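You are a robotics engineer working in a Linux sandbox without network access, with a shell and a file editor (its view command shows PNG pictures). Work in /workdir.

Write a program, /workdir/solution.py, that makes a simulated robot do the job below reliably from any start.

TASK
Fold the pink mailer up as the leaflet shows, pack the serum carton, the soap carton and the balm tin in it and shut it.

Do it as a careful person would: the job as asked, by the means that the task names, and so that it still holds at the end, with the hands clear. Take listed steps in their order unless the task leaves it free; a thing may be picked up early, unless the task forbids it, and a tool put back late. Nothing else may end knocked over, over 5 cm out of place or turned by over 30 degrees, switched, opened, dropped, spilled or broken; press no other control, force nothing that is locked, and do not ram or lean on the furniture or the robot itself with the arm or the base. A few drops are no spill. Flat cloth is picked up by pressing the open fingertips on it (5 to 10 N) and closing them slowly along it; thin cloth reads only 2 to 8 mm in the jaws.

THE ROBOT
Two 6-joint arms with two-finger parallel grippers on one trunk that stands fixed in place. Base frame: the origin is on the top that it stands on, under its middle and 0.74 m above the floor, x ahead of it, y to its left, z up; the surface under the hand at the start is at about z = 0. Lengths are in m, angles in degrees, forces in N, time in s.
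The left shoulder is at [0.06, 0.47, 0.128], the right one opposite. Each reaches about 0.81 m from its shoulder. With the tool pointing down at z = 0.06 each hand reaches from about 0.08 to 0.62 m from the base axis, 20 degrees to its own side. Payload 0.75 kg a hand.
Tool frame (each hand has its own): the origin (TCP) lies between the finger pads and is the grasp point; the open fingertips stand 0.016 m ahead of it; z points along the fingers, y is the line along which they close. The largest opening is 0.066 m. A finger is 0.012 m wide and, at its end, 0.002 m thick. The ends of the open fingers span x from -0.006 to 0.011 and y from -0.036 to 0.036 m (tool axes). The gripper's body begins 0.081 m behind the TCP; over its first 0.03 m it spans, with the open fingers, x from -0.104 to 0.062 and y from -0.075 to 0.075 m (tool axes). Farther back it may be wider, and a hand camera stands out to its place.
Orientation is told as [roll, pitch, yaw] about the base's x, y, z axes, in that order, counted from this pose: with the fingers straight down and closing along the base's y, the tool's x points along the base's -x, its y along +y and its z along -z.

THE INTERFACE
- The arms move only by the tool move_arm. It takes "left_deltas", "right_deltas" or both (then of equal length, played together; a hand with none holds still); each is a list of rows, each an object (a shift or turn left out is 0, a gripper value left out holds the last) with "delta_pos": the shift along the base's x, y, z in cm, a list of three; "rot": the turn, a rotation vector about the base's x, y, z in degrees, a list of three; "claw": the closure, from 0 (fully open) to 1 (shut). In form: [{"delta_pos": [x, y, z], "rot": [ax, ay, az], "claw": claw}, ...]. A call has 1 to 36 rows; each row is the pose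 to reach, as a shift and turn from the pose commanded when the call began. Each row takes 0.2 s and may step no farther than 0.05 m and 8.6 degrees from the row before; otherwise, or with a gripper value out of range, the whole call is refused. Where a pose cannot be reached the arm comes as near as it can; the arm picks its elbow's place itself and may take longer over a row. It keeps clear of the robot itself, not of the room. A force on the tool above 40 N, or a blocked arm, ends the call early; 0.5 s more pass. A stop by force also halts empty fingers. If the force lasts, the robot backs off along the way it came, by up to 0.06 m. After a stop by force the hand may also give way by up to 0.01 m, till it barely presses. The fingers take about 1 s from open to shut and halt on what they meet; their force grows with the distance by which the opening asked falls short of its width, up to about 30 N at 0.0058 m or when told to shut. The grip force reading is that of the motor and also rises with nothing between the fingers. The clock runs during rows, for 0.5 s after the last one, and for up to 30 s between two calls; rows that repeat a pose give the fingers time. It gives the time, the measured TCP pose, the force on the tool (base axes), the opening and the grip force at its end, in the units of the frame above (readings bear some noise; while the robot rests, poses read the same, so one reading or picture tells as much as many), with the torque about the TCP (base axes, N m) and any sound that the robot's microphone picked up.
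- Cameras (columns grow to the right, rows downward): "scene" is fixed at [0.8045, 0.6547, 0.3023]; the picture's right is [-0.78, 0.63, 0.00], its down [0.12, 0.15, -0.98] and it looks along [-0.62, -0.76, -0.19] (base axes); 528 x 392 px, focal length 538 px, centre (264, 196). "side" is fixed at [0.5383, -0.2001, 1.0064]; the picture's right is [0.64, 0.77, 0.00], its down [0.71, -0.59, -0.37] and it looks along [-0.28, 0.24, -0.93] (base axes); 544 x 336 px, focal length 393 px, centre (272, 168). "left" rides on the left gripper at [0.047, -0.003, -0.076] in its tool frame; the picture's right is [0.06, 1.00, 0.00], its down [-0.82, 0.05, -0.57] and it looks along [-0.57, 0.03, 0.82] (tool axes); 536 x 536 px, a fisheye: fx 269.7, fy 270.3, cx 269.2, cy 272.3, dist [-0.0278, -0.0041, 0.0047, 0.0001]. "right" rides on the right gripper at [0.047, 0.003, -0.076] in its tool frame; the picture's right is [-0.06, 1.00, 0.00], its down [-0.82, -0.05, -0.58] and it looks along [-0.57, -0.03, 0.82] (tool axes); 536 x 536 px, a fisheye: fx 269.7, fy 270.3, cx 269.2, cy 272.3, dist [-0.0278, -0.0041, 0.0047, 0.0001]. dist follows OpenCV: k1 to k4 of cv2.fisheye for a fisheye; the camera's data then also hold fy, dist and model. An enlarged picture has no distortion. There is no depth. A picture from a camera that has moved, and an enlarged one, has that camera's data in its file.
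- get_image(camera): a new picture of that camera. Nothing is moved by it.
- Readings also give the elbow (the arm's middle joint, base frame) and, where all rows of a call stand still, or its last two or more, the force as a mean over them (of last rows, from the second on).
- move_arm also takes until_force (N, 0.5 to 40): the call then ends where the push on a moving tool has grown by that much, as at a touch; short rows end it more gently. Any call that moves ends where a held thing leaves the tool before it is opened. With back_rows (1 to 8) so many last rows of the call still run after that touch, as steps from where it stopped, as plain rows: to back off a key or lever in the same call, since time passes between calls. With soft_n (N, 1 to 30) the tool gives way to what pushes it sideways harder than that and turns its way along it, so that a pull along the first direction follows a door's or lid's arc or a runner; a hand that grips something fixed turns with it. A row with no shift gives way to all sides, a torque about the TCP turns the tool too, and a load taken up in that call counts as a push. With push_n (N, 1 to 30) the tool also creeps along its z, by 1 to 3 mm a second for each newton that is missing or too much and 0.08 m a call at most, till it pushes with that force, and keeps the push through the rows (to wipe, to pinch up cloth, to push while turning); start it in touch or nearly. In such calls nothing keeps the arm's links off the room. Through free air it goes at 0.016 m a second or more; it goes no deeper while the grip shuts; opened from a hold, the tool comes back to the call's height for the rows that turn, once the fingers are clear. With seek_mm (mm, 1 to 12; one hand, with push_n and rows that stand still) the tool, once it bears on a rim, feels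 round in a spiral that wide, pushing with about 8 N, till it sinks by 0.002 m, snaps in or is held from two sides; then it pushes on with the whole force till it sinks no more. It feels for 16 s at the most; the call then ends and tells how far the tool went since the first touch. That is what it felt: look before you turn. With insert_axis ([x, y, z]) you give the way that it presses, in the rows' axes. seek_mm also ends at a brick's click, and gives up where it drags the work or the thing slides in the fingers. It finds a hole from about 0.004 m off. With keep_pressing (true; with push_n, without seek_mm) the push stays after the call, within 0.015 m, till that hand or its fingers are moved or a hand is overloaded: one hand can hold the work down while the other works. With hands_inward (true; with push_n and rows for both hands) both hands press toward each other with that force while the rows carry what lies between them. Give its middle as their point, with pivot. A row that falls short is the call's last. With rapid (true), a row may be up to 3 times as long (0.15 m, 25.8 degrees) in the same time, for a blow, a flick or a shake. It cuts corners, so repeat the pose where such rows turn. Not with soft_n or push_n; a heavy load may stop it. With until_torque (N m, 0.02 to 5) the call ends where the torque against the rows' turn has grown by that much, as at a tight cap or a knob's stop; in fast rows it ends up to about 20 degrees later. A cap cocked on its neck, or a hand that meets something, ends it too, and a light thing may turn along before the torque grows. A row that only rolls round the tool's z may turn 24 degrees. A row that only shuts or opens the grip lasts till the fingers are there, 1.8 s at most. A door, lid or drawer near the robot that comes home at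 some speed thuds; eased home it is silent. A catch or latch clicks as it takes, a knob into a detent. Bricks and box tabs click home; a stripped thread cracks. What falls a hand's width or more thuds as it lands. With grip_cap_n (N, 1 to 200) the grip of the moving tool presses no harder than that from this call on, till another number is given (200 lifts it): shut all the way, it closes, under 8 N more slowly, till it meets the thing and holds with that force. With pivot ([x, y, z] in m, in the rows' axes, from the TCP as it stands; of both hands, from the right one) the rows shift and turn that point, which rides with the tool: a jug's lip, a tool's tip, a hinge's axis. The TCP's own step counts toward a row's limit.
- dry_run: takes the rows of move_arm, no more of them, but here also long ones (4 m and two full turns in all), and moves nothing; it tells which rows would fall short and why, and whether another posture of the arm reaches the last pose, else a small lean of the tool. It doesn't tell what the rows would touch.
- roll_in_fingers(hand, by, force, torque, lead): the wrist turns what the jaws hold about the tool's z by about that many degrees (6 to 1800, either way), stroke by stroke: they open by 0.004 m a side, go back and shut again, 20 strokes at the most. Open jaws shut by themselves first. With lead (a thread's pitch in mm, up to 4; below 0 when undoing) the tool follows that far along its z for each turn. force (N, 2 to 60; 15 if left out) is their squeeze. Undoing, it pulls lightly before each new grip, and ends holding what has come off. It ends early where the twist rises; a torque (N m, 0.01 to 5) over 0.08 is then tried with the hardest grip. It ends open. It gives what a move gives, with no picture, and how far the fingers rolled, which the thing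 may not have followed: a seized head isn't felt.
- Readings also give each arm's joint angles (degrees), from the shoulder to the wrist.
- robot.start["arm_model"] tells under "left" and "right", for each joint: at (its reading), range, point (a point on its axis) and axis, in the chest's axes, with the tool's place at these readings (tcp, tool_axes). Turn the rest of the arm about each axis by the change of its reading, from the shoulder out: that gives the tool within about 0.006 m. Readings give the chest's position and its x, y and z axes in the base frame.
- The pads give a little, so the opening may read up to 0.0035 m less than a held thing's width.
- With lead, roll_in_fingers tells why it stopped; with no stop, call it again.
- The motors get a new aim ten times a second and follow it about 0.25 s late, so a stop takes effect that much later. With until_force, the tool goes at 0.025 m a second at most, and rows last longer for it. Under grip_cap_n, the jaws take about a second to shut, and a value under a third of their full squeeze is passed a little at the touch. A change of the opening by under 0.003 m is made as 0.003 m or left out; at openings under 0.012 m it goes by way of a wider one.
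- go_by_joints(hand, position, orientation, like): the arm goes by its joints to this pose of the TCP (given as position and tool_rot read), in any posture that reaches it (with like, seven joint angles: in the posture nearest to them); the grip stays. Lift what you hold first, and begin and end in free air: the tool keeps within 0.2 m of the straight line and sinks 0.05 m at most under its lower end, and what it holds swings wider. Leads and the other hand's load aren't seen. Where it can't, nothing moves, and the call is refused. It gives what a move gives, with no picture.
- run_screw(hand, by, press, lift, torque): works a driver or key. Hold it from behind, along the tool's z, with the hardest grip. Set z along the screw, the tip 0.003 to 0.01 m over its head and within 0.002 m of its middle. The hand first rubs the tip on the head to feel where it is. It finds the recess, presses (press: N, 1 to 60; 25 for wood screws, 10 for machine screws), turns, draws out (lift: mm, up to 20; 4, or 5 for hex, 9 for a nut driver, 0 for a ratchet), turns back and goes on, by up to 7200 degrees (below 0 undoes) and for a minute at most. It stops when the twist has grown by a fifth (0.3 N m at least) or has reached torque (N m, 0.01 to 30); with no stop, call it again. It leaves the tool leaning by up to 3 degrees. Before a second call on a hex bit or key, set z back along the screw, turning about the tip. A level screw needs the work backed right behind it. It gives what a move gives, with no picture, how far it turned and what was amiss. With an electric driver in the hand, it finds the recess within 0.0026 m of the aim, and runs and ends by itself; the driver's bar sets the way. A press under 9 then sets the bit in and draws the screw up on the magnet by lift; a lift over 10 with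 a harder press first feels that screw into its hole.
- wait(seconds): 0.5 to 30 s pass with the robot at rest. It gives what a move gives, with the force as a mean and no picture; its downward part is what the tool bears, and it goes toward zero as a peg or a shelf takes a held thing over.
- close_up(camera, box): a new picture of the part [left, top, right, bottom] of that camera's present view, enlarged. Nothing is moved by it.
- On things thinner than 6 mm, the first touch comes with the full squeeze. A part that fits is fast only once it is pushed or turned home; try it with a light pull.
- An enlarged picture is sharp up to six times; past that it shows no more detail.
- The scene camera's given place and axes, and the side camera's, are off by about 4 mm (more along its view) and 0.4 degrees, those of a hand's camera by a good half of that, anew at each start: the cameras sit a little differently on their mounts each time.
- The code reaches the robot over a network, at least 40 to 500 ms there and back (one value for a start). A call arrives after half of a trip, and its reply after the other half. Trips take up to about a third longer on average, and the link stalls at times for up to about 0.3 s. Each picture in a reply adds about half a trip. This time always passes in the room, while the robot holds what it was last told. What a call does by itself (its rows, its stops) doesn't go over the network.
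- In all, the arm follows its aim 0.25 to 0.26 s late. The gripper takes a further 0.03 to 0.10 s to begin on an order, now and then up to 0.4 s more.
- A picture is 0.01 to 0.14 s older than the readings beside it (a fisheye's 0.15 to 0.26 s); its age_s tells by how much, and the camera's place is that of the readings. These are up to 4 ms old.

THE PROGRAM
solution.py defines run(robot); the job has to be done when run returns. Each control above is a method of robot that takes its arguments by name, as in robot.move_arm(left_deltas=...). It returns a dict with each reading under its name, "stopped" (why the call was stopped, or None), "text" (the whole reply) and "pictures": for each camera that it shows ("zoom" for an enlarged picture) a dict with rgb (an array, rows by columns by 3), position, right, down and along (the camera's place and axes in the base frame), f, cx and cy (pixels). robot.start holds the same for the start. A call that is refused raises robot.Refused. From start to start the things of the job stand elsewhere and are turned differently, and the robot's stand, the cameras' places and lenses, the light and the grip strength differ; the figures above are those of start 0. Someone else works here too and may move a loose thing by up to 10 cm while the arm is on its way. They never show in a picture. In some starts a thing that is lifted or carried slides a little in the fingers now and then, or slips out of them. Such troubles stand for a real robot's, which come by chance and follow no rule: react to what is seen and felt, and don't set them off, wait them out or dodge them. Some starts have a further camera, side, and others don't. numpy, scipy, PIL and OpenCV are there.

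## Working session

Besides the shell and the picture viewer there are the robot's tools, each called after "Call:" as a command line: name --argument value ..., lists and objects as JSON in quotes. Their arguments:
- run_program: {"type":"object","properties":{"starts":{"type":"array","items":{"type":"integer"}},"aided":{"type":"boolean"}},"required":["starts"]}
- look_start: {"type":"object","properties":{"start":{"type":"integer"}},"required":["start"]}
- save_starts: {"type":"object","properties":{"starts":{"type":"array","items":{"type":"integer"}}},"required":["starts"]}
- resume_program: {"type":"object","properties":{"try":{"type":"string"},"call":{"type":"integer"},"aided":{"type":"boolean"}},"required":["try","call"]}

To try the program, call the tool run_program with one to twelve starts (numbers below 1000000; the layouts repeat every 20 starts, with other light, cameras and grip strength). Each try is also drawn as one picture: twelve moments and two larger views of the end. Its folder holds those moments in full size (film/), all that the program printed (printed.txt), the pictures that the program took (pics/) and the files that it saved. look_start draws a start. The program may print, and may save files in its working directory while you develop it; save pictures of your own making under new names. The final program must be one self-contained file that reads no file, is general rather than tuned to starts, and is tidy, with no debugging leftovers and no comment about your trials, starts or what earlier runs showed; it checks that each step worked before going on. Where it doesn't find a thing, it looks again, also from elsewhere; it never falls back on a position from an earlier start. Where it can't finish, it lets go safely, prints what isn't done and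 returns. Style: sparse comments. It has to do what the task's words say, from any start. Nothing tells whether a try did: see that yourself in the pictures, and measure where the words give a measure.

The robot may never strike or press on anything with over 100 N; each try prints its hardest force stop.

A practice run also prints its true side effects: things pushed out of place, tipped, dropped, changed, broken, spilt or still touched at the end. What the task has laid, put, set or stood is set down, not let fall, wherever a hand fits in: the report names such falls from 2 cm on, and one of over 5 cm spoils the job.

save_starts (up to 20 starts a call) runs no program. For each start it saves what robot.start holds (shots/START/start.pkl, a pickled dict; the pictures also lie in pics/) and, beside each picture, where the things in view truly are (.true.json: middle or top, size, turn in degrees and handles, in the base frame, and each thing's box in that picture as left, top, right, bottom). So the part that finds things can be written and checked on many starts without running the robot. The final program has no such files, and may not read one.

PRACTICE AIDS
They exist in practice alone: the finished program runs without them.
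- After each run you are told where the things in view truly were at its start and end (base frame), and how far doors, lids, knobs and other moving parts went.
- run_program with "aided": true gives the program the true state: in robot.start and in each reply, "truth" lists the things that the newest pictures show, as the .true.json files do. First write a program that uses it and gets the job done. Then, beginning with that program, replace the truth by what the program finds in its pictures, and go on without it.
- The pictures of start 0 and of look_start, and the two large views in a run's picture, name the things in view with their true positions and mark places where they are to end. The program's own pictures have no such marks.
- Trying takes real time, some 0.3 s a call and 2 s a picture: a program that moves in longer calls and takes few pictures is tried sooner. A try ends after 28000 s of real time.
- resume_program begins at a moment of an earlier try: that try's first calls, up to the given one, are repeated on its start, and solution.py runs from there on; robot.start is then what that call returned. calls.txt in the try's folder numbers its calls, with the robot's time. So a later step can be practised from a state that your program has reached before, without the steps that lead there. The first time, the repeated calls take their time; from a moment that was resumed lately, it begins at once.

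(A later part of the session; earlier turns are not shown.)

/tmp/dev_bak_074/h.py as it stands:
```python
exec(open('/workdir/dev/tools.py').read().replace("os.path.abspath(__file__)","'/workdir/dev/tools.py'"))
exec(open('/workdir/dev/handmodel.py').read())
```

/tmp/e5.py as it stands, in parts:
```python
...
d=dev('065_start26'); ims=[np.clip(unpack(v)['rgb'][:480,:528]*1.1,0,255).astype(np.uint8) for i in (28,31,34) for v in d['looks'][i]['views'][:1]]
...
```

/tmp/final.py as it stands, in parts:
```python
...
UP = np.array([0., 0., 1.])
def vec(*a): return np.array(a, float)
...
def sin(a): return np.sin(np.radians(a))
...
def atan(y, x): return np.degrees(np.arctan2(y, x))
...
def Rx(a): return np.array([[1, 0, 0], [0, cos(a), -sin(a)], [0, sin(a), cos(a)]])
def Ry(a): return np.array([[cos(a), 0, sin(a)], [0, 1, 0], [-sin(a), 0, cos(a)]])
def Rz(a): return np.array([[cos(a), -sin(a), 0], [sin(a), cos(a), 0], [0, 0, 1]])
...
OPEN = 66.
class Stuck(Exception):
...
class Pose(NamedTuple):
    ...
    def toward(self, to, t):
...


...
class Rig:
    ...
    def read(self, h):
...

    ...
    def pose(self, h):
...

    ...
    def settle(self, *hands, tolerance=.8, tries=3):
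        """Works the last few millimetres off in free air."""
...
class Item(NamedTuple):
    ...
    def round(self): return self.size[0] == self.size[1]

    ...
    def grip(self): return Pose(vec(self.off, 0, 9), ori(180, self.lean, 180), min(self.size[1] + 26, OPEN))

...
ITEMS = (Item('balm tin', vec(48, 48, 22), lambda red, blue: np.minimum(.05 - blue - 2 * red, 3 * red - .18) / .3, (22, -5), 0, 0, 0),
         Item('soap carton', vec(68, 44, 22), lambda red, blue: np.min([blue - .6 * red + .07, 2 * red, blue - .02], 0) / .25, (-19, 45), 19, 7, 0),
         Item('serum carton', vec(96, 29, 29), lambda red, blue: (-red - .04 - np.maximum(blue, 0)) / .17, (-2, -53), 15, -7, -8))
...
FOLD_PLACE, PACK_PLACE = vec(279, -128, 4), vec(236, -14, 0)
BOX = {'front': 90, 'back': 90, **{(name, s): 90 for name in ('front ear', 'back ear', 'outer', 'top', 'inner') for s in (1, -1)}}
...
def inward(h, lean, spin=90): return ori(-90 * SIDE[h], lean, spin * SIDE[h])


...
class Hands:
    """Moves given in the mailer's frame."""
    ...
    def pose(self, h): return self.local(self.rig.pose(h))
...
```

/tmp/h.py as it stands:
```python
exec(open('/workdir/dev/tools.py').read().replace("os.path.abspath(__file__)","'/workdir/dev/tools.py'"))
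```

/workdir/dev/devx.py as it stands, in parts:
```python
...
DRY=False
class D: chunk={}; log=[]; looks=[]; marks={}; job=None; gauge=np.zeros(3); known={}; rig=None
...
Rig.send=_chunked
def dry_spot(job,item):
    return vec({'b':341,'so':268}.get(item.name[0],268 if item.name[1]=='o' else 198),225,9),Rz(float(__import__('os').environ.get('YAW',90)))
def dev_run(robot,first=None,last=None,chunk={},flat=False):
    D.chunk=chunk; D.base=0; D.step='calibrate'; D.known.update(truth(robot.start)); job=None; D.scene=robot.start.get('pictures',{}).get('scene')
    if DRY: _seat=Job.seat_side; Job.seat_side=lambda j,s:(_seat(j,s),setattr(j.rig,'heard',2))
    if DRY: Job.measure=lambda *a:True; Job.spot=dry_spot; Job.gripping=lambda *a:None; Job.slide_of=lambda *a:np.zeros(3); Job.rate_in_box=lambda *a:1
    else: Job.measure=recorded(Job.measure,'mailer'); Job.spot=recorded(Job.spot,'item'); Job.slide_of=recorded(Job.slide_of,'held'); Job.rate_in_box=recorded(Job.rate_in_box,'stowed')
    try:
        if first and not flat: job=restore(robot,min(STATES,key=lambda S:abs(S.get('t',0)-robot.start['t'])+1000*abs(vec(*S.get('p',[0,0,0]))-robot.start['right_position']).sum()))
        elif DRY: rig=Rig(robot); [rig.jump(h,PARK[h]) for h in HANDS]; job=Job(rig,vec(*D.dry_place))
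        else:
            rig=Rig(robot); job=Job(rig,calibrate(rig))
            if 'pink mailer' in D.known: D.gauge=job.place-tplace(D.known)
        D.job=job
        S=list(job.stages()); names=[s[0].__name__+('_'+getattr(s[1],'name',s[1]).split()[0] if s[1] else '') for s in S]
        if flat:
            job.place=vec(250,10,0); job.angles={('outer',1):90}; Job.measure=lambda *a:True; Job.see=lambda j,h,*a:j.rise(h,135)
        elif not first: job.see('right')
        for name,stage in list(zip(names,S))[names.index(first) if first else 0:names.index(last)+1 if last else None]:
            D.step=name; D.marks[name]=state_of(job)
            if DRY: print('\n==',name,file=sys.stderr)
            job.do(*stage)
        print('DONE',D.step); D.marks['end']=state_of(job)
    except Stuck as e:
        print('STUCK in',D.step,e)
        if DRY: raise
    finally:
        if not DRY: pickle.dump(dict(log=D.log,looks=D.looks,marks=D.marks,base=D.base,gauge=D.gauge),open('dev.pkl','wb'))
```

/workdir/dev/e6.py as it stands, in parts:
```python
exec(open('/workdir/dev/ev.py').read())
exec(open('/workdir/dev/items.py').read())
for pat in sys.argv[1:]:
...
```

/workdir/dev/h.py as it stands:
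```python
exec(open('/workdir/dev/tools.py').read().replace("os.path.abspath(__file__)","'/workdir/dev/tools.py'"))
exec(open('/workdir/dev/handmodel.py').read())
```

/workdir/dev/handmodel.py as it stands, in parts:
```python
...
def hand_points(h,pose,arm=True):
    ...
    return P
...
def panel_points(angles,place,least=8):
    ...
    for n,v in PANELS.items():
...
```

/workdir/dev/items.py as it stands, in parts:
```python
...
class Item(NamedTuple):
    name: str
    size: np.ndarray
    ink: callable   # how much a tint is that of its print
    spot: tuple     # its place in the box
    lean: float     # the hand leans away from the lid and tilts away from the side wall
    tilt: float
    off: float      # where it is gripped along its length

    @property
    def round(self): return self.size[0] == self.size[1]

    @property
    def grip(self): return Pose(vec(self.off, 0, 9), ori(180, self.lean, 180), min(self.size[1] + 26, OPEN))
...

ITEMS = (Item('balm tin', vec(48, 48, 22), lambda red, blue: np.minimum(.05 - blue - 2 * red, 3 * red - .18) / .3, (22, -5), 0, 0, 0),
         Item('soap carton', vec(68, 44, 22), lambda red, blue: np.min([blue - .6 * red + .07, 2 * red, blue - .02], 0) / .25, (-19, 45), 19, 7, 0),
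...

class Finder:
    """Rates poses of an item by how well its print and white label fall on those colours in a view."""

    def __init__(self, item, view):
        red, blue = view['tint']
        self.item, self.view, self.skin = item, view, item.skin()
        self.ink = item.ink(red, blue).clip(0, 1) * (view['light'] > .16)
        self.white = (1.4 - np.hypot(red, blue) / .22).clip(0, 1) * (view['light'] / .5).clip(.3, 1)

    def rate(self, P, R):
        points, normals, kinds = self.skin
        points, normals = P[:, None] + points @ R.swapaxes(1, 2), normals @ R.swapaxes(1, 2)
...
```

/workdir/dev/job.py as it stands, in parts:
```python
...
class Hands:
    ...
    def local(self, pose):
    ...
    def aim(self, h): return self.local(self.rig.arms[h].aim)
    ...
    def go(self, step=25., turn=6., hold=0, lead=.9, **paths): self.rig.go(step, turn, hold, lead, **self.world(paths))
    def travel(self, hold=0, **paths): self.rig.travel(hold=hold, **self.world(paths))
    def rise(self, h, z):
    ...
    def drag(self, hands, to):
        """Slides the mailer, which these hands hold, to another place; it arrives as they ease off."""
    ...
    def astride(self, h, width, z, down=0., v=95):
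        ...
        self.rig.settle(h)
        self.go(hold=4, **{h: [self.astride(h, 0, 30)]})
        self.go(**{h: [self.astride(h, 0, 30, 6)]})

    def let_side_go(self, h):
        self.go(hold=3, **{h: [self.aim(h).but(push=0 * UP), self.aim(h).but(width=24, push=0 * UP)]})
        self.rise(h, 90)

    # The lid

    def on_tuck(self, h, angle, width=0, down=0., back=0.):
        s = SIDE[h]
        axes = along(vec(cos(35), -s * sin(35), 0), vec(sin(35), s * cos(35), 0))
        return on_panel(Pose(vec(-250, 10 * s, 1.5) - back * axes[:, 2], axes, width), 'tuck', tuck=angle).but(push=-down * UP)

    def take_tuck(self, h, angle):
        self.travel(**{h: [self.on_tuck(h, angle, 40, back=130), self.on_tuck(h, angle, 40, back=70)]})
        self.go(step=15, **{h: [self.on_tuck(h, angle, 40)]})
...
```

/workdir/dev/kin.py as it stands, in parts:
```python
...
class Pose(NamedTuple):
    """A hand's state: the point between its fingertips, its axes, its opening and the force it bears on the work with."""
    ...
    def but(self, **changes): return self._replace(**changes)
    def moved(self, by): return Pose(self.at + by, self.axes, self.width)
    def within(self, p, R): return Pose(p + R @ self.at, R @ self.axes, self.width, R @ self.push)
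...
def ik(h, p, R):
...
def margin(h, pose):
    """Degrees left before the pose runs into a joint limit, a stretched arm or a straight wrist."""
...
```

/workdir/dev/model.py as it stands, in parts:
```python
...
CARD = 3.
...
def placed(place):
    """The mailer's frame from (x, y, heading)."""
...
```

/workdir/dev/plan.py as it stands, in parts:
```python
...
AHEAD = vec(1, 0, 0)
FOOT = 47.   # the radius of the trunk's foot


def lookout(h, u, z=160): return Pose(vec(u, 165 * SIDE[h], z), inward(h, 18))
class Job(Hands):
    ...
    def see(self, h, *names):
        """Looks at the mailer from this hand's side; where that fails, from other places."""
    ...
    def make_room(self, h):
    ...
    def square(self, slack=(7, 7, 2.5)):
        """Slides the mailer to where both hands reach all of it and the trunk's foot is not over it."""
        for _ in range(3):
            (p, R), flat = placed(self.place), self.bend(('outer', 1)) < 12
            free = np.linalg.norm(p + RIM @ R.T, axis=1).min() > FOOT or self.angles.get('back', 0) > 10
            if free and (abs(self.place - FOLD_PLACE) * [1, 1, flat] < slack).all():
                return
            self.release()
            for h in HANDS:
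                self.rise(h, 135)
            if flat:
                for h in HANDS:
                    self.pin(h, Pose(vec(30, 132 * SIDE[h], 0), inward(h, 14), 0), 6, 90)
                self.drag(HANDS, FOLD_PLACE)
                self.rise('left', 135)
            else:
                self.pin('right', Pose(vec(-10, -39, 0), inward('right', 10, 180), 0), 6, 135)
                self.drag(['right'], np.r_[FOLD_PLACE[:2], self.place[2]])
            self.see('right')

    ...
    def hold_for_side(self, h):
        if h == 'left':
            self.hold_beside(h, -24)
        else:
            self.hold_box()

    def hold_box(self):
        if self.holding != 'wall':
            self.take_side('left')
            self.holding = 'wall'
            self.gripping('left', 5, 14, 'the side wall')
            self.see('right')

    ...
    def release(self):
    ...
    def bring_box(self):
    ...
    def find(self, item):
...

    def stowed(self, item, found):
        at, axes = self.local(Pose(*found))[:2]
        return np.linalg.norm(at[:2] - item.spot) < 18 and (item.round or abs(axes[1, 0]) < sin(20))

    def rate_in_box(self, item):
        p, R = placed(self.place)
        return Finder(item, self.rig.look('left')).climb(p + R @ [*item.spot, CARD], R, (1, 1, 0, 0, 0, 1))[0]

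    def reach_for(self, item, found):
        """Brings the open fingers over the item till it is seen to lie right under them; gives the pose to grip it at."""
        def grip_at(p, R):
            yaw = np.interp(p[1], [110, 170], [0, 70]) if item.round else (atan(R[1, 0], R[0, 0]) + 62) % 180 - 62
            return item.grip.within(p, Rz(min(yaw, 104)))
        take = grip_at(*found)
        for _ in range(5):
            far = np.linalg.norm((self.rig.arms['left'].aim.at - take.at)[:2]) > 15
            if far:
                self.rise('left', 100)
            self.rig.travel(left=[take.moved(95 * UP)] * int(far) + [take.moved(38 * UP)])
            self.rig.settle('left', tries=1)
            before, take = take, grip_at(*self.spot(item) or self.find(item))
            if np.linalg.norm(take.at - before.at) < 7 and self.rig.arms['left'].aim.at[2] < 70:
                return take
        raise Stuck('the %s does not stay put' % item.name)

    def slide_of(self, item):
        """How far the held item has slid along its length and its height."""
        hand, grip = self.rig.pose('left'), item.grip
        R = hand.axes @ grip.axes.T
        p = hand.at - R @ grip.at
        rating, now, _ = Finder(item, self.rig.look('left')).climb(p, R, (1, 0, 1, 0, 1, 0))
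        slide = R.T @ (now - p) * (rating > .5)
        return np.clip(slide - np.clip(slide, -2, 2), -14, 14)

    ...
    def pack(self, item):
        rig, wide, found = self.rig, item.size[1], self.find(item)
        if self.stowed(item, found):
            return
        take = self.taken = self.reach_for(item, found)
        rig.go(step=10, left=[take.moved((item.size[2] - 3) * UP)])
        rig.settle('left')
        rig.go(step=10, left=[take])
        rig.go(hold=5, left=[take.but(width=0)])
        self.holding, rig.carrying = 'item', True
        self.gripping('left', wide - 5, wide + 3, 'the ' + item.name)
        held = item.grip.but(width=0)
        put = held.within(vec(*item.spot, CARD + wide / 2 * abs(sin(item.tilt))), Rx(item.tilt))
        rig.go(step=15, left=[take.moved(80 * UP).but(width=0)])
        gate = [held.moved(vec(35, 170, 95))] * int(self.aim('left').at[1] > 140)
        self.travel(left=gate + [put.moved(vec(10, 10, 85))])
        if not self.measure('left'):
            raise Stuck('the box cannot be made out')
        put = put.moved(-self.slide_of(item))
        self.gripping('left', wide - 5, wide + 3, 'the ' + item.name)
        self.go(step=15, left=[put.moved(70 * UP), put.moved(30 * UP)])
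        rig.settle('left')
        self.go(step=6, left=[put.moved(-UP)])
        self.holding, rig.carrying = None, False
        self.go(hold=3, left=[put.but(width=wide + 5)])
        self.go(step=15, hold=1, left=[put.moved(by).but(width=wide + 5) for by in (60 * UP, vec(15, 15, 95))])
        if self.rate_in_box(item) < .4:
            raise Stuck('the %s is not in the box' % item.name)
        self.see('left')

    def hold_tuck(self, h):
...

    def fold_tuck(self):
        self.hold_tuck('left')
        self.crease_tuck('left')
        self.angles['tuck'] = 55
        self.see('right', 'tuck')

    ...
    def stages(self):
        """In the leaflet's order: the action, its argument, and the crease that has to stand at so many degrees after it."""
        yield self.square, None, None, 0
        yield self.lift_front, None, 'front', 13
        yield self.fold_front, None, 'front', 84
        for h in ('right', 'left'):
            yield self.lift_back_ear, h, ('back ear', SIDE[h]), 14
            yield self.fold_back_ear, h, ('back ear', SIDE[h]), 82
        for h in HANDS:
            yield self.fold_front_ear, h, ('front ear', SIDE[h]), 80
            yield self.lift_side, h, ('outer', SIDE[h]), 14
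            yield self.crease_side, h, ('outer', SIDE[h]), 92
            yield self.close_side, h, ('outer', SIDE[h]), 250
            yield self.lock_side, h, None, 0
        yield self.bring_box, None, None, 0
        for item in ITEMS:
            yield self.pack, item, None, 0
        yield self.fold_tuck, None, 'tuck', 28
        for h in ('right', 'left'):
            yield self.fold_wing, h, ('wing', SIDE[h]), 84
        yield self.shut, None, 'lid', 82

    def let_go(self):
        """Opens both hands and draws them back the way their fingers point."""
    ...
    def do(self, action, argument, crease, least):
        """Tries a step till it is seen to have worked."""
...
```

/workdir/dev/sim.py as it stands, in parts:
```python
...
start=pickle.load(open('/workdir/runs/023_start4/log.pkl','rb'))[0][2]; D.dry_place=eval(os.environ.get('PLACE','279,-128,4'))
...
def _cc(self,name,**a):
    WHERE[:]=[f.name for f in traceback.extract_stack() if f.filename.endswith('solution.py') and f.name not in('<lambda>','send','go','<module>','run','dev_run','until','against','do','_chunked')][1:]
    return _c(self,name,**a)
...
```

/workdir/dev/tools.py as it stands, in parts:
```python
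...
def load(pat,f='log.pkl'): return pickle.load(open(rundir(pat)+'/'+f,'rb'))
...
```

```bash
cd /workdir; cp -r dev /tmp/dev_bak_075; cat > /tmp/m1.py <<'E'
exec(open('/workdir/dev/h.py').read())
X,names=panel_points({**BOX,'lid':0},PACK_PLACE); tree=cKDTree(X)
def chk(tag,pose):
    w=pose.within(*placed(PACK_PLACE)); P=hand_points('left',w); d,k=tree.query(P); a=d.argmin()
    print(tag,'margin %.0f'%margin('left',w),ik('left',*w.tool).round(),'near %.1f'%d[a],names[k[a]],((P[a]-w.at)@w.axes).round())
for side in (1,-1):
  for lean in (22,28):
    for u in (0,15,35):
      for z in (70,12):
        chk((side,lean,u,z),Pose(vec(u,94.5+side*8,z),Ry(10)@inward('left',side*lean),0))
for it,spot,tilt in ((ITEMS[2],(-2,-53),-7),(ITEMS[1],(-19,-4),-4),(ITEMS[0],(26,44),9),(ITEMS[1],(-19,45),7)):
    put=it.grip.but(width=it.size[1]+5).within(vec(*spot,CARD+it.size[1]/2*abs(sin(tilt))),Rx(tilt))
    chk(it.name,put); chk(it.name,put.moved(70*UP))
print(inward('left',0).round(2),ITEMS[0].grip.axes.round(2))
E
python3 /tmp/m1.py; sed -n 1,40p dev/kin.py; cat dev/model.py | head -70
```

```text
(1, 22, 0, 70) margin 39 [ 55.   9. 110.  27.  51.  41.] near 7.5 ('top', 1) [-5. -2. -0.]
(1, 22, 0, 12) margin 30 [ 55.  16. 114.  32.  42.  34.] near 0.5 ('outer', 1) [ 14. -16. -28.]
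(1, 22, 15, 70) margin 40 [ 53.  11. 108.  27.  52.  40.] near 7.4 ('top', 1) [-5. -2. -0.]
(1, 22, 15, 12) margin 31 [ 53.  17. 112.  31.  43.  33.] near 0.6 ('top', 1) [-11. -24. -48.]
(1, 22, 35, 70) margin 42 [ 50.  13. 105.  27.  54.  38.] near 7.4 ('top', 1) [-5. -2. -0.]
(1, 22, 35, 12) margin 33 [ 50.  19. 109.  31.  45.  32.] near 0.6 ('top', 1) [-11. -24. -48.]
(1, 28, 0, 70) margin 33 [ 53.   8. 115.  35.  45.  33.] near 7.8 ('top', 1) [-5. -2. -0.]
(1, 28, 0, 12) margin 25 [ 53.  14. 119.  42.  37.  23.] near 2.8 ('outer', 1) [ 5. -2. -0.]
(1, 28, 15, 70) margin 35 [ 51.   9. 113.  35.  47.  32.] near 7.6 ('top', 1) [-5. -2. -0.]
(1, 28, 15, 12) margin 27 [ 51.  16. 116.  42.  39.  22.] near 3.1 ('outer', 1) [-3. -6. -8.]
(1, 28, 35, 70) margin 37 [ 49.  11. 110.  35.  49.  30.] near 7.6 ('top', 1) [-5. -2. -0.]
(1, 28, 35, 12) margin 29 [ 49.  18. 113.  41.  41.  21.] near 3.1 ('outer', 1) [-3. -6. -8.]
(-1, 22, 0, 70) margin 20 [ 66.  38.  64.  -0. 102.  64.] near 7.9 ('inner', 1) [-5.  2. -0.]
(-1, 22, 0, 12) margin 25 [66. 41. 69. -0. 94. 64.] near 0.9 ('inner', 1) [ -8.  20. -36.]
(-1, 22, 15, 70) margin 19 [ 64.  39.  62.  -1. 103.  62.] near 7.8 ('inner', 1) [-5.  2. -0.]
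(-1, 22, 15, 12) margin 23 [64. 43. 67. -1. 95. 63.] near 0.6 ('inner', 1) [ -9.  22. -40.]
(-1, 22, 35, 70) margin 17 [ 62.  41.  58.  -2. 105.  60.] near 7.8 ('inner', 1) [-5.  2. -0.]
(-1, 22, 35, 12) margin 21 [62. 45. 63. -2. 96. 61.] near 0.6 ('inner', 1) [ -9.  22. -40.]
(-1, 28, 0, 70) margin 12 [ 67.  43.  57.  -3. 110.  64.] near 8.1 ('inner', 1) [-5.  2. -0.]
(-1, 28, 0, 12) margin 20 [ 67.  46.  62.  -3. 101.  65.] near 3.9 ('inner', 1) [ 5.  2. -0.]
(-1, 28, 15, 70) margin 11 [ 65.  44.  54.  -3. 111.  63.] near 8.0 ('inner', 1) [-5.  2. -0.]
(-1, 28, 15, 12) margin 19 [ 65.  47.  60.  -3. 102.  63.] near 1.7 front [-33. -58. -96.]
(-1, 28, 35, 70) margin 9 [ 64.  47.  50.  -4. 113.  60.] near 8.0 ('inner', 1) [-5.  2. -0.]
(-1, 28, 35, 12) margin 16 [ 64.  50.  55.  -4. 104.  61.] near 1.2 front [-19.   3. -32.]
serum carton margin 17 [66. 49. 53. 17. 78. 62.] near 4.5 ('inner', -1) [-27. -41. -48.]
serum carton margin 20 [66. 46. 44. 17. 89. 65.] near 13.7 lid [ 58. -11. -80.]
soap carton margin 25 [64. 41. 68. 19. 77. 58.] near 11.2 lid [ 58. -11. -80.]
soap carton margin 29 [64. 37. 61. 19. 87. 61.] near 11.3 lid [ 58.  -0. -80.]
balm tin margin 27 [67. 39. 70. -4. 80. 68.] near 3.4 front [-30. -51. -56.]
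balm tin margin 31 [67. 35. 63. -4. 90. 67.] near 27.0 lid [ 58.   0. -88.]
soap carton margin 26 [64. 40. 71. 14. 85. 62.] near 4.8 ('inner', 1) [-25.  48. -44.]
soap carton margin 27 [64. 36. 64. 14. 95. 64.] near 11.3 lid [ 58. -11. -80.]
[[-1.  0.  0.]
 [ 0.  1.  0.]
 [ 0.  0. -1.]] [[-1.  0.  0.]
 [ 0.  1.  0.]
 [ 0.  0. -1.]]
# ---------------------------------------------------------------- arms (lengths in mm)

ELBOW = vec(59.55, 0, 300)
FORE, HAND = 300., 199.8
TIP = vec(3.5, 0, 16)   # between the fingertips, in the tool's frame
OPEN = 66.


class Stuck(Exception):
    pass


class Pose(NamedTuple):
    """A hand's state: the point between its fingertips, its axes, its opening and the force it bears on the work with."""
    at: np.ndarray
    axes: np.ndarray
    width: float = OPEN
    push: np.ndarray = np.zeros(3)

    @property
    def tool(self): return self.at - self.axes @ TIP, self.axes
    def but(self, **changes): return self._replace(**changes)
    def moved(self, by): return Pose(self.at + by, self.axes, self.width)
    def within(self, p, R): return Pose(p + R @ self.at, R @ self.axes, self.width, R @ self.push)

    def toward(self, to, t):
        return Pose(self.at + t * (to.at - self.at), rv(t * vr(to.axes @ self.axes.T)) @ self.axes,
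                    self.width + t * (to.width - self.width), self.push + t * (to.push - self.push))


def divided(paths, now, step, turn):
    """Cuts the hands' paths into equally many short steps."""
    poses = {h: [] for h in paths}
    for i in range(max(map(len, paths.values()))):
        to = {h: path[min(i, len(path) - 1)] for h, path in paths.items()}
        n = max(max(np.linalg.norm(to[h].at - now[h].at) / step, np.linalg.norm(vr(to[h].axes @ now[h].axes.T)) / turn)
                for h in paths)
        n = max(1, int(np.ceil(n - 1e-6)))
        for h in paths:
            poses[h] += [now[h].toward(to[h], k / n) for k in range(1, n + 1)]
# ---------------------------------------------------------------- the mailer
# Its frame: the middle of its floor, u toward the front wall, v to the left of that, z up.

CARD = 3.


def both_sides(points): return vec(*points, *[(u, -v) for u, v in points[::-1]])


def blank():
    """Panels by name: (parent, hinge point, hinge axis, outline on the flat blank). The floor can tip up about the back crease."""
    ear = vec((62.3, 94.5), (62.3, 146.3), (66.3, 150.3), (102.4, 150.3), (115.6, 125.8), (118.2, 94.5))
    wing = vec((-122.8, 87.8), (-123.6, 94.6), (-126.4, 102.6), (-133.2, 112.6), (-142, 120.6), (-154, 128.6),
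               (-171.6, 138.8), (-209.6, 138.8), (-227.2, 87.8))
    inner = both_sides([(165.5, 56.4), (225.2, 53.6), (225.2, 42.4), (228, 40.6), (228, 21.8), (225.2, 20)])[:, ::-1]
    panels = {
        'floor': (None, (-59, 0), (0, -1), both_sides([(59, 98), (-59, 98)])),
        'front': ('floor', (59, 0), (0, -1), both_sides([(109.6, 2), (114.5, 9), (120.3, 10.7), (120.3, 95), (59, 95)])),
        'back': (None, (-59, 0), (0, 1), both_sides([(-59, 95), (-119.7, 95)])),
        'lid': ('back', (-119.7, 0), (0, 1), both_sides([(-119.7, 87.8), (-234, 87.8)])),
        'tuck': ('lid', (-234, 0), (0, 1),
                 both_sides([(-234, 82.4), (-269, 82.4), (-277, 81), (-283.3, 76.5), (-287.7, 70), (-289.2, 62)]))}
    for s in (1, -1):
        panels['front ear', s] = 'front', (0, 94.5 * s), (s, 0), ear * [1, s]
        panels['back ear', s] = 'back', (0, 94.5 * s), (s, 0), ear * [-1, s]
        panels['outer', s] = 'floor', (0, 98 * s), (s, 0), both_sides([(98 * s, 60.4), (159.5 * s, 60.4)])[:, ::-1]
        panels['top', s] = ('outer', s), (0, 159.5 * s), (s, 0), both_sides([(159.5 * s, 56.6), (165.5 * s, 56.4)])[:, ::-1]
        panels['inner', s] = ('top', s), (0, 165.5 * s), (s, 0), inner * [1, s]
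        panels['wing', s] = 'lid', (0, 87.8 * s), (s, 0), wing * [1, s]
    return panels


PANELS = blank()
HINGES = {name: (vec(*point, CARD / 2), vec(*axis, 0)) for name, (_, point, axis, _) in PANELS.items()}


def placed(place):
    """The mailer's frame from (x, y, heading)."""
    return vec(place[0], place[1], 0), Rz(place[2])


def frames(angles, base=(np.zeros(3), np.eye(3))):
    out = {None: base}
    for name, (parent, *_) in PANELS.items():
        (p, R), (hinge, axis) = out[parent], HINGES[name]
        turn = rv(axis * angles.get(name, 0.))
        out[name] = p + R @ (hinge - turn @ hinge), R @ turn
    return out
```

```bash
cd /workdir; python3 - <<'E'
import re
p='dev/items.py'; s=open(p).read()
a=s.index("ITEMS = (Item('balm tin'"); b=s.index("\n\n\nclass Finder")
s=s[:a]+"""ITEMS = (Item('serum carton', vec(96, 29, 29), lambda red, blue: (-red - .04 - np.maximum(blue, 0)) / .17, (-2, -53), 15, -7, -8),
         Item('soap carton', vec(68, 44, 22), lambda red, blue: np.min([blue - .6 * red + .07, 2 * red, blue - .02], 0) / .25, (-20, -4), 19, -3, 0),
         Item('balm tin', vec(48, 48, 22), lambda red, blue: np.minimum(.05 - blue - 2 * red, 3 * red - .18) / .3, (24, 44), 0, 8, 0))"""+s[b:]
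s=s.replace("the hand leans away from the lid and tilts away from the side wall","the hand leans away from the lid and tilts away from its neighbour")
open(p,'w').write(s)

p='dev/job.py'; s=open(p).read()
s=s.replace("""    # The lid
""","""    def clear_wall(self, u):
        \"\"\"Sinks the fingers astride the left wall and spreads them, which pushes away what lies against it.\"\"\"
        def at(width, z): return self.astride('left', width, z).moved(vec(np.clip(u - 8, 0, 18), 0, 0))
        self.rise('left', 100)
        self.travel(left=[at(26, 110), at(26, 75)])
        self.rig.settle('left')
        self.go(step=5, hold=3, left=[at(26, 55), at(11, 50), at(11, 14), at(54, 14)])
        self.go(step=15, left=[at(44, 100)])

    # The lid
""")
open(p,'w').write(s)

p='dev/plan.py'; s=open(p).read()
s=s.replace("""        self.hold_box()
        self.make_room('right')
        self.drag(['left'], PACK_PLACE)
        self.release()
        self.see('left')
        if (abs(self.place - PACK_PLACE) > [16, 16, 9]).any():
            raise Stuck('the box is not where it is to be packed')
""","""        for _ in range(3):
            if (abs(self.place - PACK_PLACE) < [16, 14, 9]).all():
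                return
            self.hold_box()
            self.make_room('right')
            self.drag(['left'], PACK_PLACE)
            self.release()
            self.see('left')
        raise Stuck('the box is not where it is to be packed')
""")
a=s.index("    def stowed(self"); b=s.index("    def rate_in_box")
s=s[:a]+s[b:]
a=s.index("    def reach_for(self"); b=s.index("    def slide_of")
s=s[:a]+'''    def grip_for(self, item, p, R):
        """The pose to grip it at; in the box or close by, the fingers open less and tilt away from the side wall."""
        yaw = np.interp(p[1], [130, 190], [0, 70]) if item.round else (atan(R[1, 0], R[0, 0]) + 62) % 180 - 62
        grip = self.local(item.grip.within(p, Rz(min(yaw, 104))))
        if (abs(grip.at[:2]) < RIM_HALF + 65).all():
            tilt = np.interp(abs(grip.at[1]), [20, 45, 94, 95], [0, 8, 8, -8]) * np.sign(grip.at[1])
            grip = Pose(grip.at + 2 * UP, Rx(tilt) @ grip.axes, item.size[1] + 11)
        return grip.within(*placed(self.place))

    def cramped(self, take):
        """Whether a wall of the box is in the way of the fingers."""
        grip = self.local(take)
        beyond, reach = abs(grip.at[:2]) - RIM_HALF, abs(grip.axes[:2, :2]) @ [20, grip.width / 2 + 17]
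        return (beyond < reach).all() and not (beyond < -reach).all()

    def reach_for(self, item):
        """Brings the open fingers over the item till it is seen to lie right under them; gives the pose to grip it at."""
        take = self.grip_for(item, *self.find(item))
        for _ in range(6):
            if self.cramped(take):
                u, v = self.local(take).at[:2]
                if v < 30 and (abs(vec(u, v)) < RIM_HALF).all():
                    return None
                self.clear_wall(u)
                self.see('left')
                take = self.grip_for(item, *self.find(item))
                continue
            far = np.linalg.norm((self.rig.arms['left'].aim.at - take.at)[:2]) > 15
            if far:
                self.rise('left', 100)
            self.rig.travel(left=[take.moved(95 * UP)] * int(far) + [take.moved(38 * UP)])
            self.rig.settle('left', tries=1)
            before, take = take, self.grip_for(item, *self.spot(item) or self.find(item))
            if np.linalg.norm(take.at - before.at) < 7 and self.rig.arms['left'].aim.at[2] < 70:
                return take
        raise Stuck('the %s cannot be got at' % item.name)

'''+s[b:]
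s=s.replace("""        rig, wide, found = self.rig, item.size[1], self.find(item)
        if self.stowed(item, found):
            return
        take = self.taken = self.reach_for(item, found)
""","""        self.bring_box()
        rig, wide = self.rig, item.size[1]
        take = self.taken = self.reach_for(item)
        if not take:
            return
""")
s=s.replace("""    def fold_tuck(self):
        self.hold_tuck('left')
""","""    def fold_tuck(self):
        self.bring_box()
        self.hold_tuck('left')
""")
s=s.replace("""        yield self.bring_box, None, None, 0
""","")
s=s.replace("FOOT = 47.   # the radius of the trunk's foot\n","FOOT = 47.   # the radius of the trunk's foot\nRIM_HALF = vec(60, 94.5)\n")
open(p,'w').write(s)
E
grep -n "RIM\b" dev/*.py | head; grep -n "def hold_box" -A8 dev/plan.py
```

```text
dev/plan.py:71:            free = np.linalg.norm(p + RIM @ R.T, axis=1).min() > FOOT or self.angles.get('back', 0) > 10
dev/vision.py:67:RIM, RIM_NORMALS = rim_points()
dev/vision.py:94:    points, outward = p + RIM @ R.T, RIM_NORMALS @ R.T
140:    def hold_box(self):
141-        if self.holding != 'wall':
142-            self.take_side('left')
143-            self.holding = 'wall'
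144-            self.gripping('left', 5, 14, 'the side wall')
145-            self.see('right')
146-
147-    def lift_side(self, h):
148-        s = SIDE[h]
```

```bash
cd /workdir; python3 - <<'E'
p='dev/devx.py'; s=open(p).read()
s=s.replace("def dry_spot(","""_travel=Hands.travel; D.drop=None; D.dropped=set()
def _dropping(self,hold=0,**paths):
    if not(D.drop and getattr(self,'holding',None)=='item' and D.step not in D.dropped and len(paths.get('left',[]))==2): return _travel(self,hold,**paths)
    D.dropped.add(D.step); a,b=paths['left']; v=D.rng.uniform(*D.drop); t=np.clip((a.at[1]-v)/(a.at[1]-b.at[1]),0,1); self.rig.carrying=False
    print('dev drop',D.step,round(v))
    d=np.linalg.norm(b.at-a.at); t1,t2=min(t+25/d,1),min(t+75/d,1)
    _travel(self,3,left=[a,a.toward(b,t),a.toward(b,t1).but(width=OPEN),a.toward(b,t2).but(width=OPEN)]); self.holding=None
    raise Stuck('dev drop')
Hands.travel=_dropping
def dry_spot(""")
s=s.replace("def dev_run(robot,first=None,last=None,chunk={},flat=False):\n","def dev_run(robot,first=None,last=None,chunk={},flat=False,drop=None,seed=0):\n    D.drop=drop; D.rng=np.random.default_rng(seed+int(1e4*sum(map(abs,robot.start['left_wrist_force']+robot.start['right_position']))))\n")
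s=s.replace("""            job.do(*stage)
""","""            try: job.do(*stage)
            except Stuck as e:
                if not(drop and name[:4]=='pack') or DRY: raise
                print('STUCK in',name,e); job.let_go()
""")
open(p,'w').write(s)
E
python3 -c "
import pickle;s=pickle.load(open('/workdir/shots/0/start.pkl','rb'));print(type(s['left_wrist_force']),type(s['right_position']))"
./mk "drop=(65,150)"; python3 dev/sim.py 2>&1 | grep -E "clear|dry|Error|Stuck|pack"; grep -n "def dry_spot" -A2 dev/devx.py
```

```text
<class 'list'> <class 'list'>
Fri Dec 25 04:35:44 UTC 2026
! 70 fold hands clear by 13 at row 20
! 71 fold hands clear by 15 at row 0
! 153 crease_front_ear hands clear by 15 at row 2
== pack_serum
! 227  hands clear by 9 at row 1
! 230  hands clear by 10 at row 3
== pack_soap
== pack_balm
dry ok 315 calls 694 s
72:def dry_spot(job,item):
73-    return vec({'b':341,'so':268}.get(item.name[0],268 if item.name[1]=='o' else 198),225,9),Rz(float(__import__('os').environ.get('YAW',90)))
74-def dev_run(robot,first=None,last=None,chunk={},flat=False,drop=None,seed=0):
```

```bash
cd /workdir; sed -i "s/'_chunked')\]\[1:\]/'_chunked','_dropping')][0:]/" dev/sim.py; python3 dev/sim.py 2>&1 | sed -n '/== pack_serum/,/== fold_wing_right/p'; grep -n "def dev_run" dev/devx.py
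```

```text
== pack_serum
! 202 pack/bring_box/drag left 1 from ou+ row 0 at [ 6.  0. -4.]
! 203 pack/bring_box/drag left 1 from in+ row 2 at [ 2. -6. -8.]
! 204 bring_box/release/let_side_go left 1 from in+ row 0 at [ 2. -6. -8.]
! 227 pack hands clear by 9 at row 1
! 229 pack left 4 from frea- row 0 at [-25. -41. -44.]
! 230 pack hands clear by 10 at row 3

== pack_soap

== pack_balm

== fold_tuck
! 283 fold_tuck/hold_tuck/take_tuck left 1 from tuck row 0 at [-5.  2.  0.]
! 284 fold_tuck/hold_tuck left 1 from tuck row 0 at [-5.  2. -0.]
! 285 fold_tuck/crease_tuck left 0 from tuck row 4 at [ 12. -12. -20.]

== fold_wing_right
74:def dev_run(robot,first=None,last=None,chunk={},flat=False,drop=None,seed=0):
```

```bash
cd /workdir; python3 - <<'E'
p='dev/plan.py'; s=open(p).read()
s=s.replace("""        self.bring_box()
        rig, wide""","""        self.bring_box()
        self.make_room('right')
        rig, wide""")
open(p,'w').write(s)
E
./mk "drop=(65,150)"; python3 dev/sim.py 2>&1 | grep -E "clear|dry|Error|Stuck"
cat > /tmp/m2.py <<'E'
exec(open('/workdir/dev/h.py').read())
X,names=panel_points({**BOX,'lid':0},PACK_PLACE); tree=cKDTree(X)
class R: pass
j=Job(None,PACK_PLACE)
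for it in ITEMS:
  for v in (it.spot[1],30,45,55,65,115,125,135,145,160):
    p=PACK_PLACE*[1,1,0]+vec(it.spot[0]+8,v,3)
    w=j.grip_for(it,p,np.eye(3)); P=hand_points('left',w); d,k=tree.query(P); a=d.argmin()
    print(it.name[:5],v,'cramped',j.cramped(w),'margin %.0f'%margin('left',w),'near %.1f'%d[a],names[k[a]],((P[a]-w.at)@w.axes).round())
E
python3 /tmp/m2.py
```

```text
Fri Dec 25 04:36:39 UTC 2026
! 70 fold_back_ear/fold hands clear by 13 at row 20
! 71 fold_back_ear/fold hands clear by 15 at row 0
! 153 fold_front_ear/crease_front_ear hands clear by 15 at row 2
dry ok 324 calls 706 s
serum -53 cramped False margin 17 near 1.6 ('top', -1) [-28. -44. -52.]
serum 30 cramped False margin 26 near 15.1 front [-31. -44. -64.]
serum 45 cramped False margin 26 near 8.9 ('inner', 1) [-27.  44. -48.]
serum 55 cramped False margin 28 near 1.0 ('inner', 1) [-10.  44. -44.]
serum 65 cramped True margin 29 near 0.7 ('outer', 1) [ 15.  38. -32.]
serum 115 cramped True margin 45 near 1.3 ('front ear', 1) [-10. -21. -12.]
serum 125 cramped True margin 46 near 0.7 ('outer', 1) [  3. -30. -16.]
serum 135 cramped False margin 47 near 0.9 ('top', 1) [-28. -44. -52.]
serum 145 cramped False margin 46 near 9.1 ('outer', 1) [-27. -44. -48.]
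serum 160 cramped False margin 47 near 10.5 ('outer', 1) [-31. -51. -60.]
soap  -4 cramped False margin 21 near 18.2 lid [ 58.   0. -80.]
soap  30 cramped False margin 26 near 12.8 ('inner', 1) [-27.  52. -48.]
soap  45 cramped False margin 25 near 1.8 ('inner', 1) [-10.  51. -44.]
soap  55 cramped True margin 27 near 0.7 ('inner', 1) [ 13.  41. -24.]
soap  65 cramped True margin 29 near 0.3 ('inner', 1) [ -5.  29. -20.]
soap  115 cramped True margin 44 near 2.4 ('inner', 1) [ 18. -31. -40.]
soap  125 cramped True margin 45 near 0.4 ('outer', 1) [-21. -31. -36.]
soap  135 cramped True margin 47 near 0.2 ('outer', 1) [-14. -39. -20.]
soap  145 cramped False margin 48 near 1.6 ('outer', 1) [-27. -52. -48.]
soap  160 cramped False margin 46 near 5.0 ('outer', 1) [-12. -57. -52.]
balm  44 cramped False margin 28 near 1.1 front [-27. -54. -48.]
balm  30 cramped False margin 29 near 1.8 front [-27. -54. -48.]
balm  45 cramped False margin 28 near 0.8 front [-27. -54. -48.]
balm  55 cramped True margin 30 near 0.7 ('inner', 1) [-12.  39. -16.]
balm  65 cramped True margin 32 near 0.8 ('inner', 1) [  5.  34. -44.]
balm  115 cramped True margin 38 near 2.7 front [-25. -34. -44.]
balm  125 cramped True margin 37 near 0.8 ('top', 1) [  5. -34. -44.]
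balm  135 cramped True margin 36 near 0.9 ('front ear', 1) [ -7. -45. -28.]
balm  145 cramped False margin 36 near 1.9 ('outer', 1) [ 18. -51. -40.]
balm  160 cramped False margin 43 near 2.3 ('outer', 1) [ 21. -57. -48.]
```

Call:
run_program --starts '[92,93,94,95,96,97,98,99,100,101,102,103]' --aided true

```text
start 92: the program ran to its end; ended at 1170 s after 643 calls; force stops 1, the hardest at 45 N; side effects: soap carton was let fall 3 cm into its place; picture: runs/076_start92/film.png
truly, at the start (base frame, m): pink mailer middle [0.264, -0.121, 0.002], turned 105.0 degrees; serum carton middle [0.19, 0.22, 0.024], turned 109.0 degrees; pink mailer inside top [0.26, -0.122, 0.003], turned 105.0 degrees; soap carton middle [0.256, 0.242, 0.02], turned 102.0 degrees; balm tin middle [0.329, 0.255, 0.02], turned 106.0 degrees; pink mailer front wall middle [0.35, -0.098, 0.002], turned to 0.0 degrees (shut 90.0, open 0.0); pink mailer right front ear middle [0.317, 0.019, 0.002], turned to -0.0 degrees (shut 90.0, open 0.0); pink mailer right outer wall middle [0.23, 0.003, 0.002], turned to -0.0 degrees (shut 90.0, open 0.0); pink mailer right wall top middle [0.221, 0.036, 0.002], turned to 0.0 degrees (shut 90.0, open 0.0); pink mailer right inner wall middle [0.212, 0.068, 0.002], turned to 0.0 degrees (shut 90.0, open 0.0); pink mailer left front ear middle [0.38, -0.215, 0.002], turned to -0.0 degrees (shut 90.0, open 0.0); pink mailer back wall middle [0.177, -0.145, 0.002], turned to -0.0 degrees (shut 90.0, open 0.0); pink mailer right back ear middle [0.147, -0.027, 0.002], turned to 0.0 degrees (shut 90.0, open 0.0); pink mailer left outer wall middle [0.297, -0.246, 0.002], turned to -0.0 degrees (shut 90.0, open 0.0); order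 board middle [0.259, 0.239, 0.005], turned 106.0 degrees; pink mailer left wall top middle [0.306, -0.278, 0.002], turned to 0.0 degrees (shut 90.0, open 0.0)
truly, at the end (base frame, m): pink mailer middle [0.24, -0.014, 0.002], turned 88.0 degrees; serum carton middle [0.238, -0.066, 0.018], turned -1.0 degrees; soap carton middle [0.259, 0.031, 0.014], turned -2.0 degrees; balm tin middle [0.268, 0.026, 0.036], turned -18.0 degrees; pink mailer left wall top middle [0.237, -0.109, 0.062], turned to 93.4 degrees (shut 90.0, open 0.0); pink mailer right back ear middle [0.211, 0.082, 0.03], turned to 89.5 degrees (shut 90.0, open 0.0); pink mailer left outer wall middle [0.237, -0.113, 0.032], turned to 89.6 degrees (shut 90.0, open 0.0); pink mailer left front ear middle [0.27, -0.11, 0.031], turned to 89.5 degrees (shut 90.0, open 0.0); pink mailer left lid wing middle [0.237, -0.1, 0.038], turned to 92.7 degrees (shut 90.0, open 0.0); pink mailer left inner wall middle [0.237, -0.106, 0.032], turned to 85.9 degrees (shut 90.0, open 0.0); pink mailer right wall top middle [0.243, 0.081, 0.062], turned to 93.1 degrees (shut 90.0, open 0.0); pink mailer left back ear middle [0.205, -0.108, 0.03], turned to 89.5 degrees (shut 90.0, open 0.0); pink mailer right outer wall middle [0.243, 0.084, 0.032], turned to 89.6 degrees (shut 90.0, open 0.0); pink mailer right inner wall middle [0.243, 0.077, 0.032], turned to 86.2 degrees (shut 90.0, open 0.0); pink mailer right lid wing middle [0.242, 0.072, 0.038], turned to 92.7 degrees (shut 90.0, open 0.0); order board middle [0.259, 0.239, 0.005], turned 106.0 degrees
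truly, parts that move: pink mailer front wall turns from 90 (shut) to 0 (open) degrees: 0 at the start, 0 to 161 on the way, 89.1 at the end; pink mailer right front ear turns from 90 (shut) to 0 (open) degrees: -0 at the start, -78.1 to 172 on the way, 89.5 at the end; pink mailer right outer wall turns from 90 (shut) to 0 (open) degrees: -0 at the start, -0.1 to 90.5 on the way, 89.6 at the end; pink mailer right wall top turns from 90 (shut) to 0 (open) degrees: 0 at the start, 0 to 97.6 on the way, 93.1 at the end; pink mailer right inner wall turns from 90 (shut) to 0 (open) degrees: 0 at the start, 0 to 101.5 on the way, 86.2 at the end; pink mailer left front ear turns from 90 (shut) to 0 (open) degrees: -0 at the start, -78.1 to 172 on the way, 89.5 at the end; pink mailer back wall turns from 90 (shut) to 0 (open) degrees: -0 at the start, -0 to 92.3 on the way, 91.2 at the end; pink mailer right back ear turns from 90 (shut) to 0 (open) degrees: 0 at the start, 0 to 172 on the way, 89.5 at the end
calibrated [7, 8] [ 267.5 -120.4   15.6] 0.79 1.0
dev drop pack_serum 148
Starting a step anew, as dev drop
dev drop pack_soap 81
Starting a step anew, as dev drop
Starting a step anew, as stopped in row 3 (left hand): the force on the tool passed its limit at 45 N (the readings are from after the stop); the commanded pose is now the measured one
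Starting a step anew, as the soap carton is nowhere to be seen
Starting a step anew, as the soap carton is nowhere to be seen
Starting a step anew, as the soap carton is nowhere to be seen
Starting a step anew, as the soap carton is nowhere to be seen
Starting a step anew, as the soap carton is nowhere to be seen
STUCK in pack_soap the soap carton is nowhere to be seen
dev drop pack_balm 125
Starting a step anew, as dev drop
DONE shut

start 93: the program ran to its end; ended at 1047 s after 639 calls; force stops 0; side effects: order balm was dropped, not set down; balm tin was let fall 9 cm into its place; picture: runs/076_start93/film.png
truly, at the start (base frame, m): pink mailer middle [0.249, -0.125, 0.002], turned 84.0 degrees; serum carton middle [0.212, 0.244, 0.024], turned 98.0 degrees; pink mailer inside top [0.246, -0.125, 0.003], turned 84.0 degrees; soap carton middle [0.281, 0.254, 0.02], turned 91.0 degrees; balm tin middle [0.356, 0.252, 0.02], turned 95.0 degrees; pink mailer right outer wall middle [0.264, 0.003, 0.002], turned to -0.0 degrees (shut 90.0, open 0.0); pink mailer right wall top middle [0.268, 0.037, 0.002], turned to 0.0 degrees (shut 90.0, open 0.0); pink mailer right front ear middle [0.351, -0.015, 0.002], turned to -0.0 degrees (shut 90.0, open 0.0); order board middle [0.284, 0.25, 0.005], turned 95.0 degrees; pink mailer right inner wall middle [0.271, 0.07, 0.002], turned to 0.0 degrees (shut 90.0, open 0.0); pink mailer right back ear middle [0.175, 0.005, 0.002], turned to 0.0 degrees (shut 90.0, open 0.0); pink mailer front wall middle [0.338, -0.135, 0.002], turned to 0.0 degrees (shut 90.0, open 0.0); pink mailer back wall middle [0.16, -0.115, 0.002], turned to -0.0 degrees (shut 90.0, open 0.0); pink mailer right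 lid wing middle [0.084, 0.004, 0.002], turned to 0.0 degrees (shut 90.0, open 0.0); pink mailer lid middle [0.073, -0.105, 0.002], turned to -0.0 degrees (shut 90.0, open 0.0); pink mailer left outer wall middle [0.235, -0.253, 0.002], turned to -0.0 degrees (shut 90.0, open 0.0)
truly, at the end (base frame, m): pink mailer middle [0.242, -0.015, 0.002], turned 88.0 degrees; serum carton middle [0.236, -0.074, 0.018], turned -1.0 degrees; pink mailer inside top [0.238, -0.015, 0.003], turned 88.0 degrees; soap carton middle [0.219, -0.02, 0.014], turned -2.0 degrees; balm tin middle [0.219, 0.035, 0.014], turned 176.0 degrees; pink mailer left wall top middle [0.239, -0.11, 0.062], turned to 93.5 degrees (shut 90.0, open 0.0); pink mailer left outer wall middle [0.239, -0.114, 0.032], turned to 89.6 degrees (shut 90.0, open 0.0); pink mailer left lid wing middle [0.239, -0.101, 0.038], turned to 92.0 degrees (shut 90.0, open 0.0); pink mailer right wall top middle [0.245, 0.08, 0.063], turned to 91.0 degrees (shut 90.0, open 0.0); pink mailer left front ear middle [0.272, -0.111, 0.031], turned to 89.5 degrees (shut 90.0, open 0.0); pink mailer left inner wall middle [0.239, -0.106, 0.032], turned to 85.8 degrees (shut 90.0, open 0.0); pink mailer left back ear middle [0.207, -0.109, 0.03], turned to 89.5 degrees (shut 90.0, open 0.0); pink mailer right outer wall middle [0.245, 0.083, 0.032], turned to 89.6 degrees (shut 90.0, open 0.0); pink mailer right inner wall middle [0.245, 0.076, 0.032], turned to 88.3 degrees (shut 90.0, open 0.0); pink mailer right lid wing middle [0.245, 0.071, 0.038], turned to 92.3 degrees (shut 90.0, open 0.0); pink mailer right front ear middle [0.278, 0.079, 0.031], turned to 89.5 degrees (shut 90.0, open 0.0)
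truly, parts that move: pink mailer right outer wall turns from 90 (shut) to 0 (open) degrees: -0 at the start, -0.1 to 92 on the way, 89.6 at the end; pink mailer right wall top turns from 90 (shut) to 0 (open) degrees: 0 at the start, -0.1 to 94.9 on the way, 91 at the end; pink mailer right front ear turns from 90 (shut) to 0 (open) degrees: -0 at the start, -78.7 to 172 on the way, 89.5 at the end; pink mailer right inner wall turns from 90 (shut) to 0 (open) degrees: 0 at the start, 0 to 108.3 on the way, 88.3 at the end; pink mailer right back ear turns from 90 (shut) to 0 (open) degrees: 0 at the start, 0 to 172 on the way, 89.5 at the end; pink mailer front wall turns from 90 (shut) to 0 (open) degrees: 0 at the start, 0 to 161.2 on the way, 89.2 at the end; pink mailer back wall turns from 90 (shut) to 0 (open) degrees: -0 at the start, -0 to 92.3 on the way, 91.2 at the end; pink mailer right lid wing turns from 90 (shut) to 0 (open) degrees: 0 at the start, -2.5 to 172 on the way, 92.3 at the end
calibrated [7, 8] [ 253.1 -125.3   -6.5] 0.78 0.97
dev drop pack_serum 135
Starting a step anew, as dev drop
dev drop pack_soap 136
Starting a step anew, as dev drop
dev drop pack_balm 72
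Starting a step anew, as dev drop
Starting a step anew, as the balm tin is nowhere to be seen
Starting a step anew, as the balm tin is nowhere to be seen
Starting a step anew, as the balm tin is nowhere to be seen
Starting a step anew, as the balm tin is nowhere to be seen
Starting a step anew, as the balm tin is nowhere to be seen
Starting a step anew, as the balm tin is nowhere to be seen
STUCK in pack_balm the balm tin is nowhere to be seen
DONE shut

start 94: the program ran to its end; ended at 1903 s after 1191 calls; force stops 2, the hardest at 40 N; side effects: mailer flap is still touched; order balm was dropped, not set down; balm tin was let fall 8 cm into its place; picture: runs/076_start94/film.png
truly, at the start (base frame, m): pink mailer middle [0.264, -0.13, 0.002], turned 71.0 degrees; serum carton middle [0.211, 0.217, 0.024], turned 94.0 degrees; pink mailer inside top [0.26, -0.128, 0.003], turned 71.0 degrees; soap carton middle [0.281, 0.223, 0.02], turned 87.0 degrees; balm tin middle [0.355, 0.216, 0.02], turned 91.0 degrees; pink mailer right outer wall middle [0.307, -0.008, 0.002], turned to -0.0 degrees (shut 90.0, open 0.0); pink mailer right wall top middle [0.318, 0.024, 0.002], turned to 0.0 degrees (shut 90.0, open 0.0); pink mailer right back ear middle [0.221, 0.014, 0.002], turned to 0.0 degrees (shut 90.0, open 0.0); pink mailer back wall middle [0.179, -0.1, 0.002], turned to -0.0 degrees (shut 90.0, open 0.0); pink mailer right front ear middle [0.387, -0.045, 0.002], turned to -0.0 degrees (shut 90.0, open 0.0); pink mailer front wall middle [0.348, -0.159, 0.002], turned to 0.0 degrees (shut 90.0, open 0.0); pink mailer right inner wall middle [0.329, 0.055, 0.002], turned to 0.0 degrees (shut 90.0, open 0.0); order board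 middle [0.283, 0.219, 0.005], turned 91.0 degrees; pink mailer right lid wing middle [0.132, 0.033, 0.002], turned to 0.0 degrees (shut 90.0, open 0.0); pink mailer lid middle [0.096, -0.071, 0.002], turned to -0.0 degrees (shut 90.0, open 0.0); pink mailer left outer wall middle [0.221, -0.251, 0.002], turned to -0.0 degrees (shut 90.0, open 0.0)
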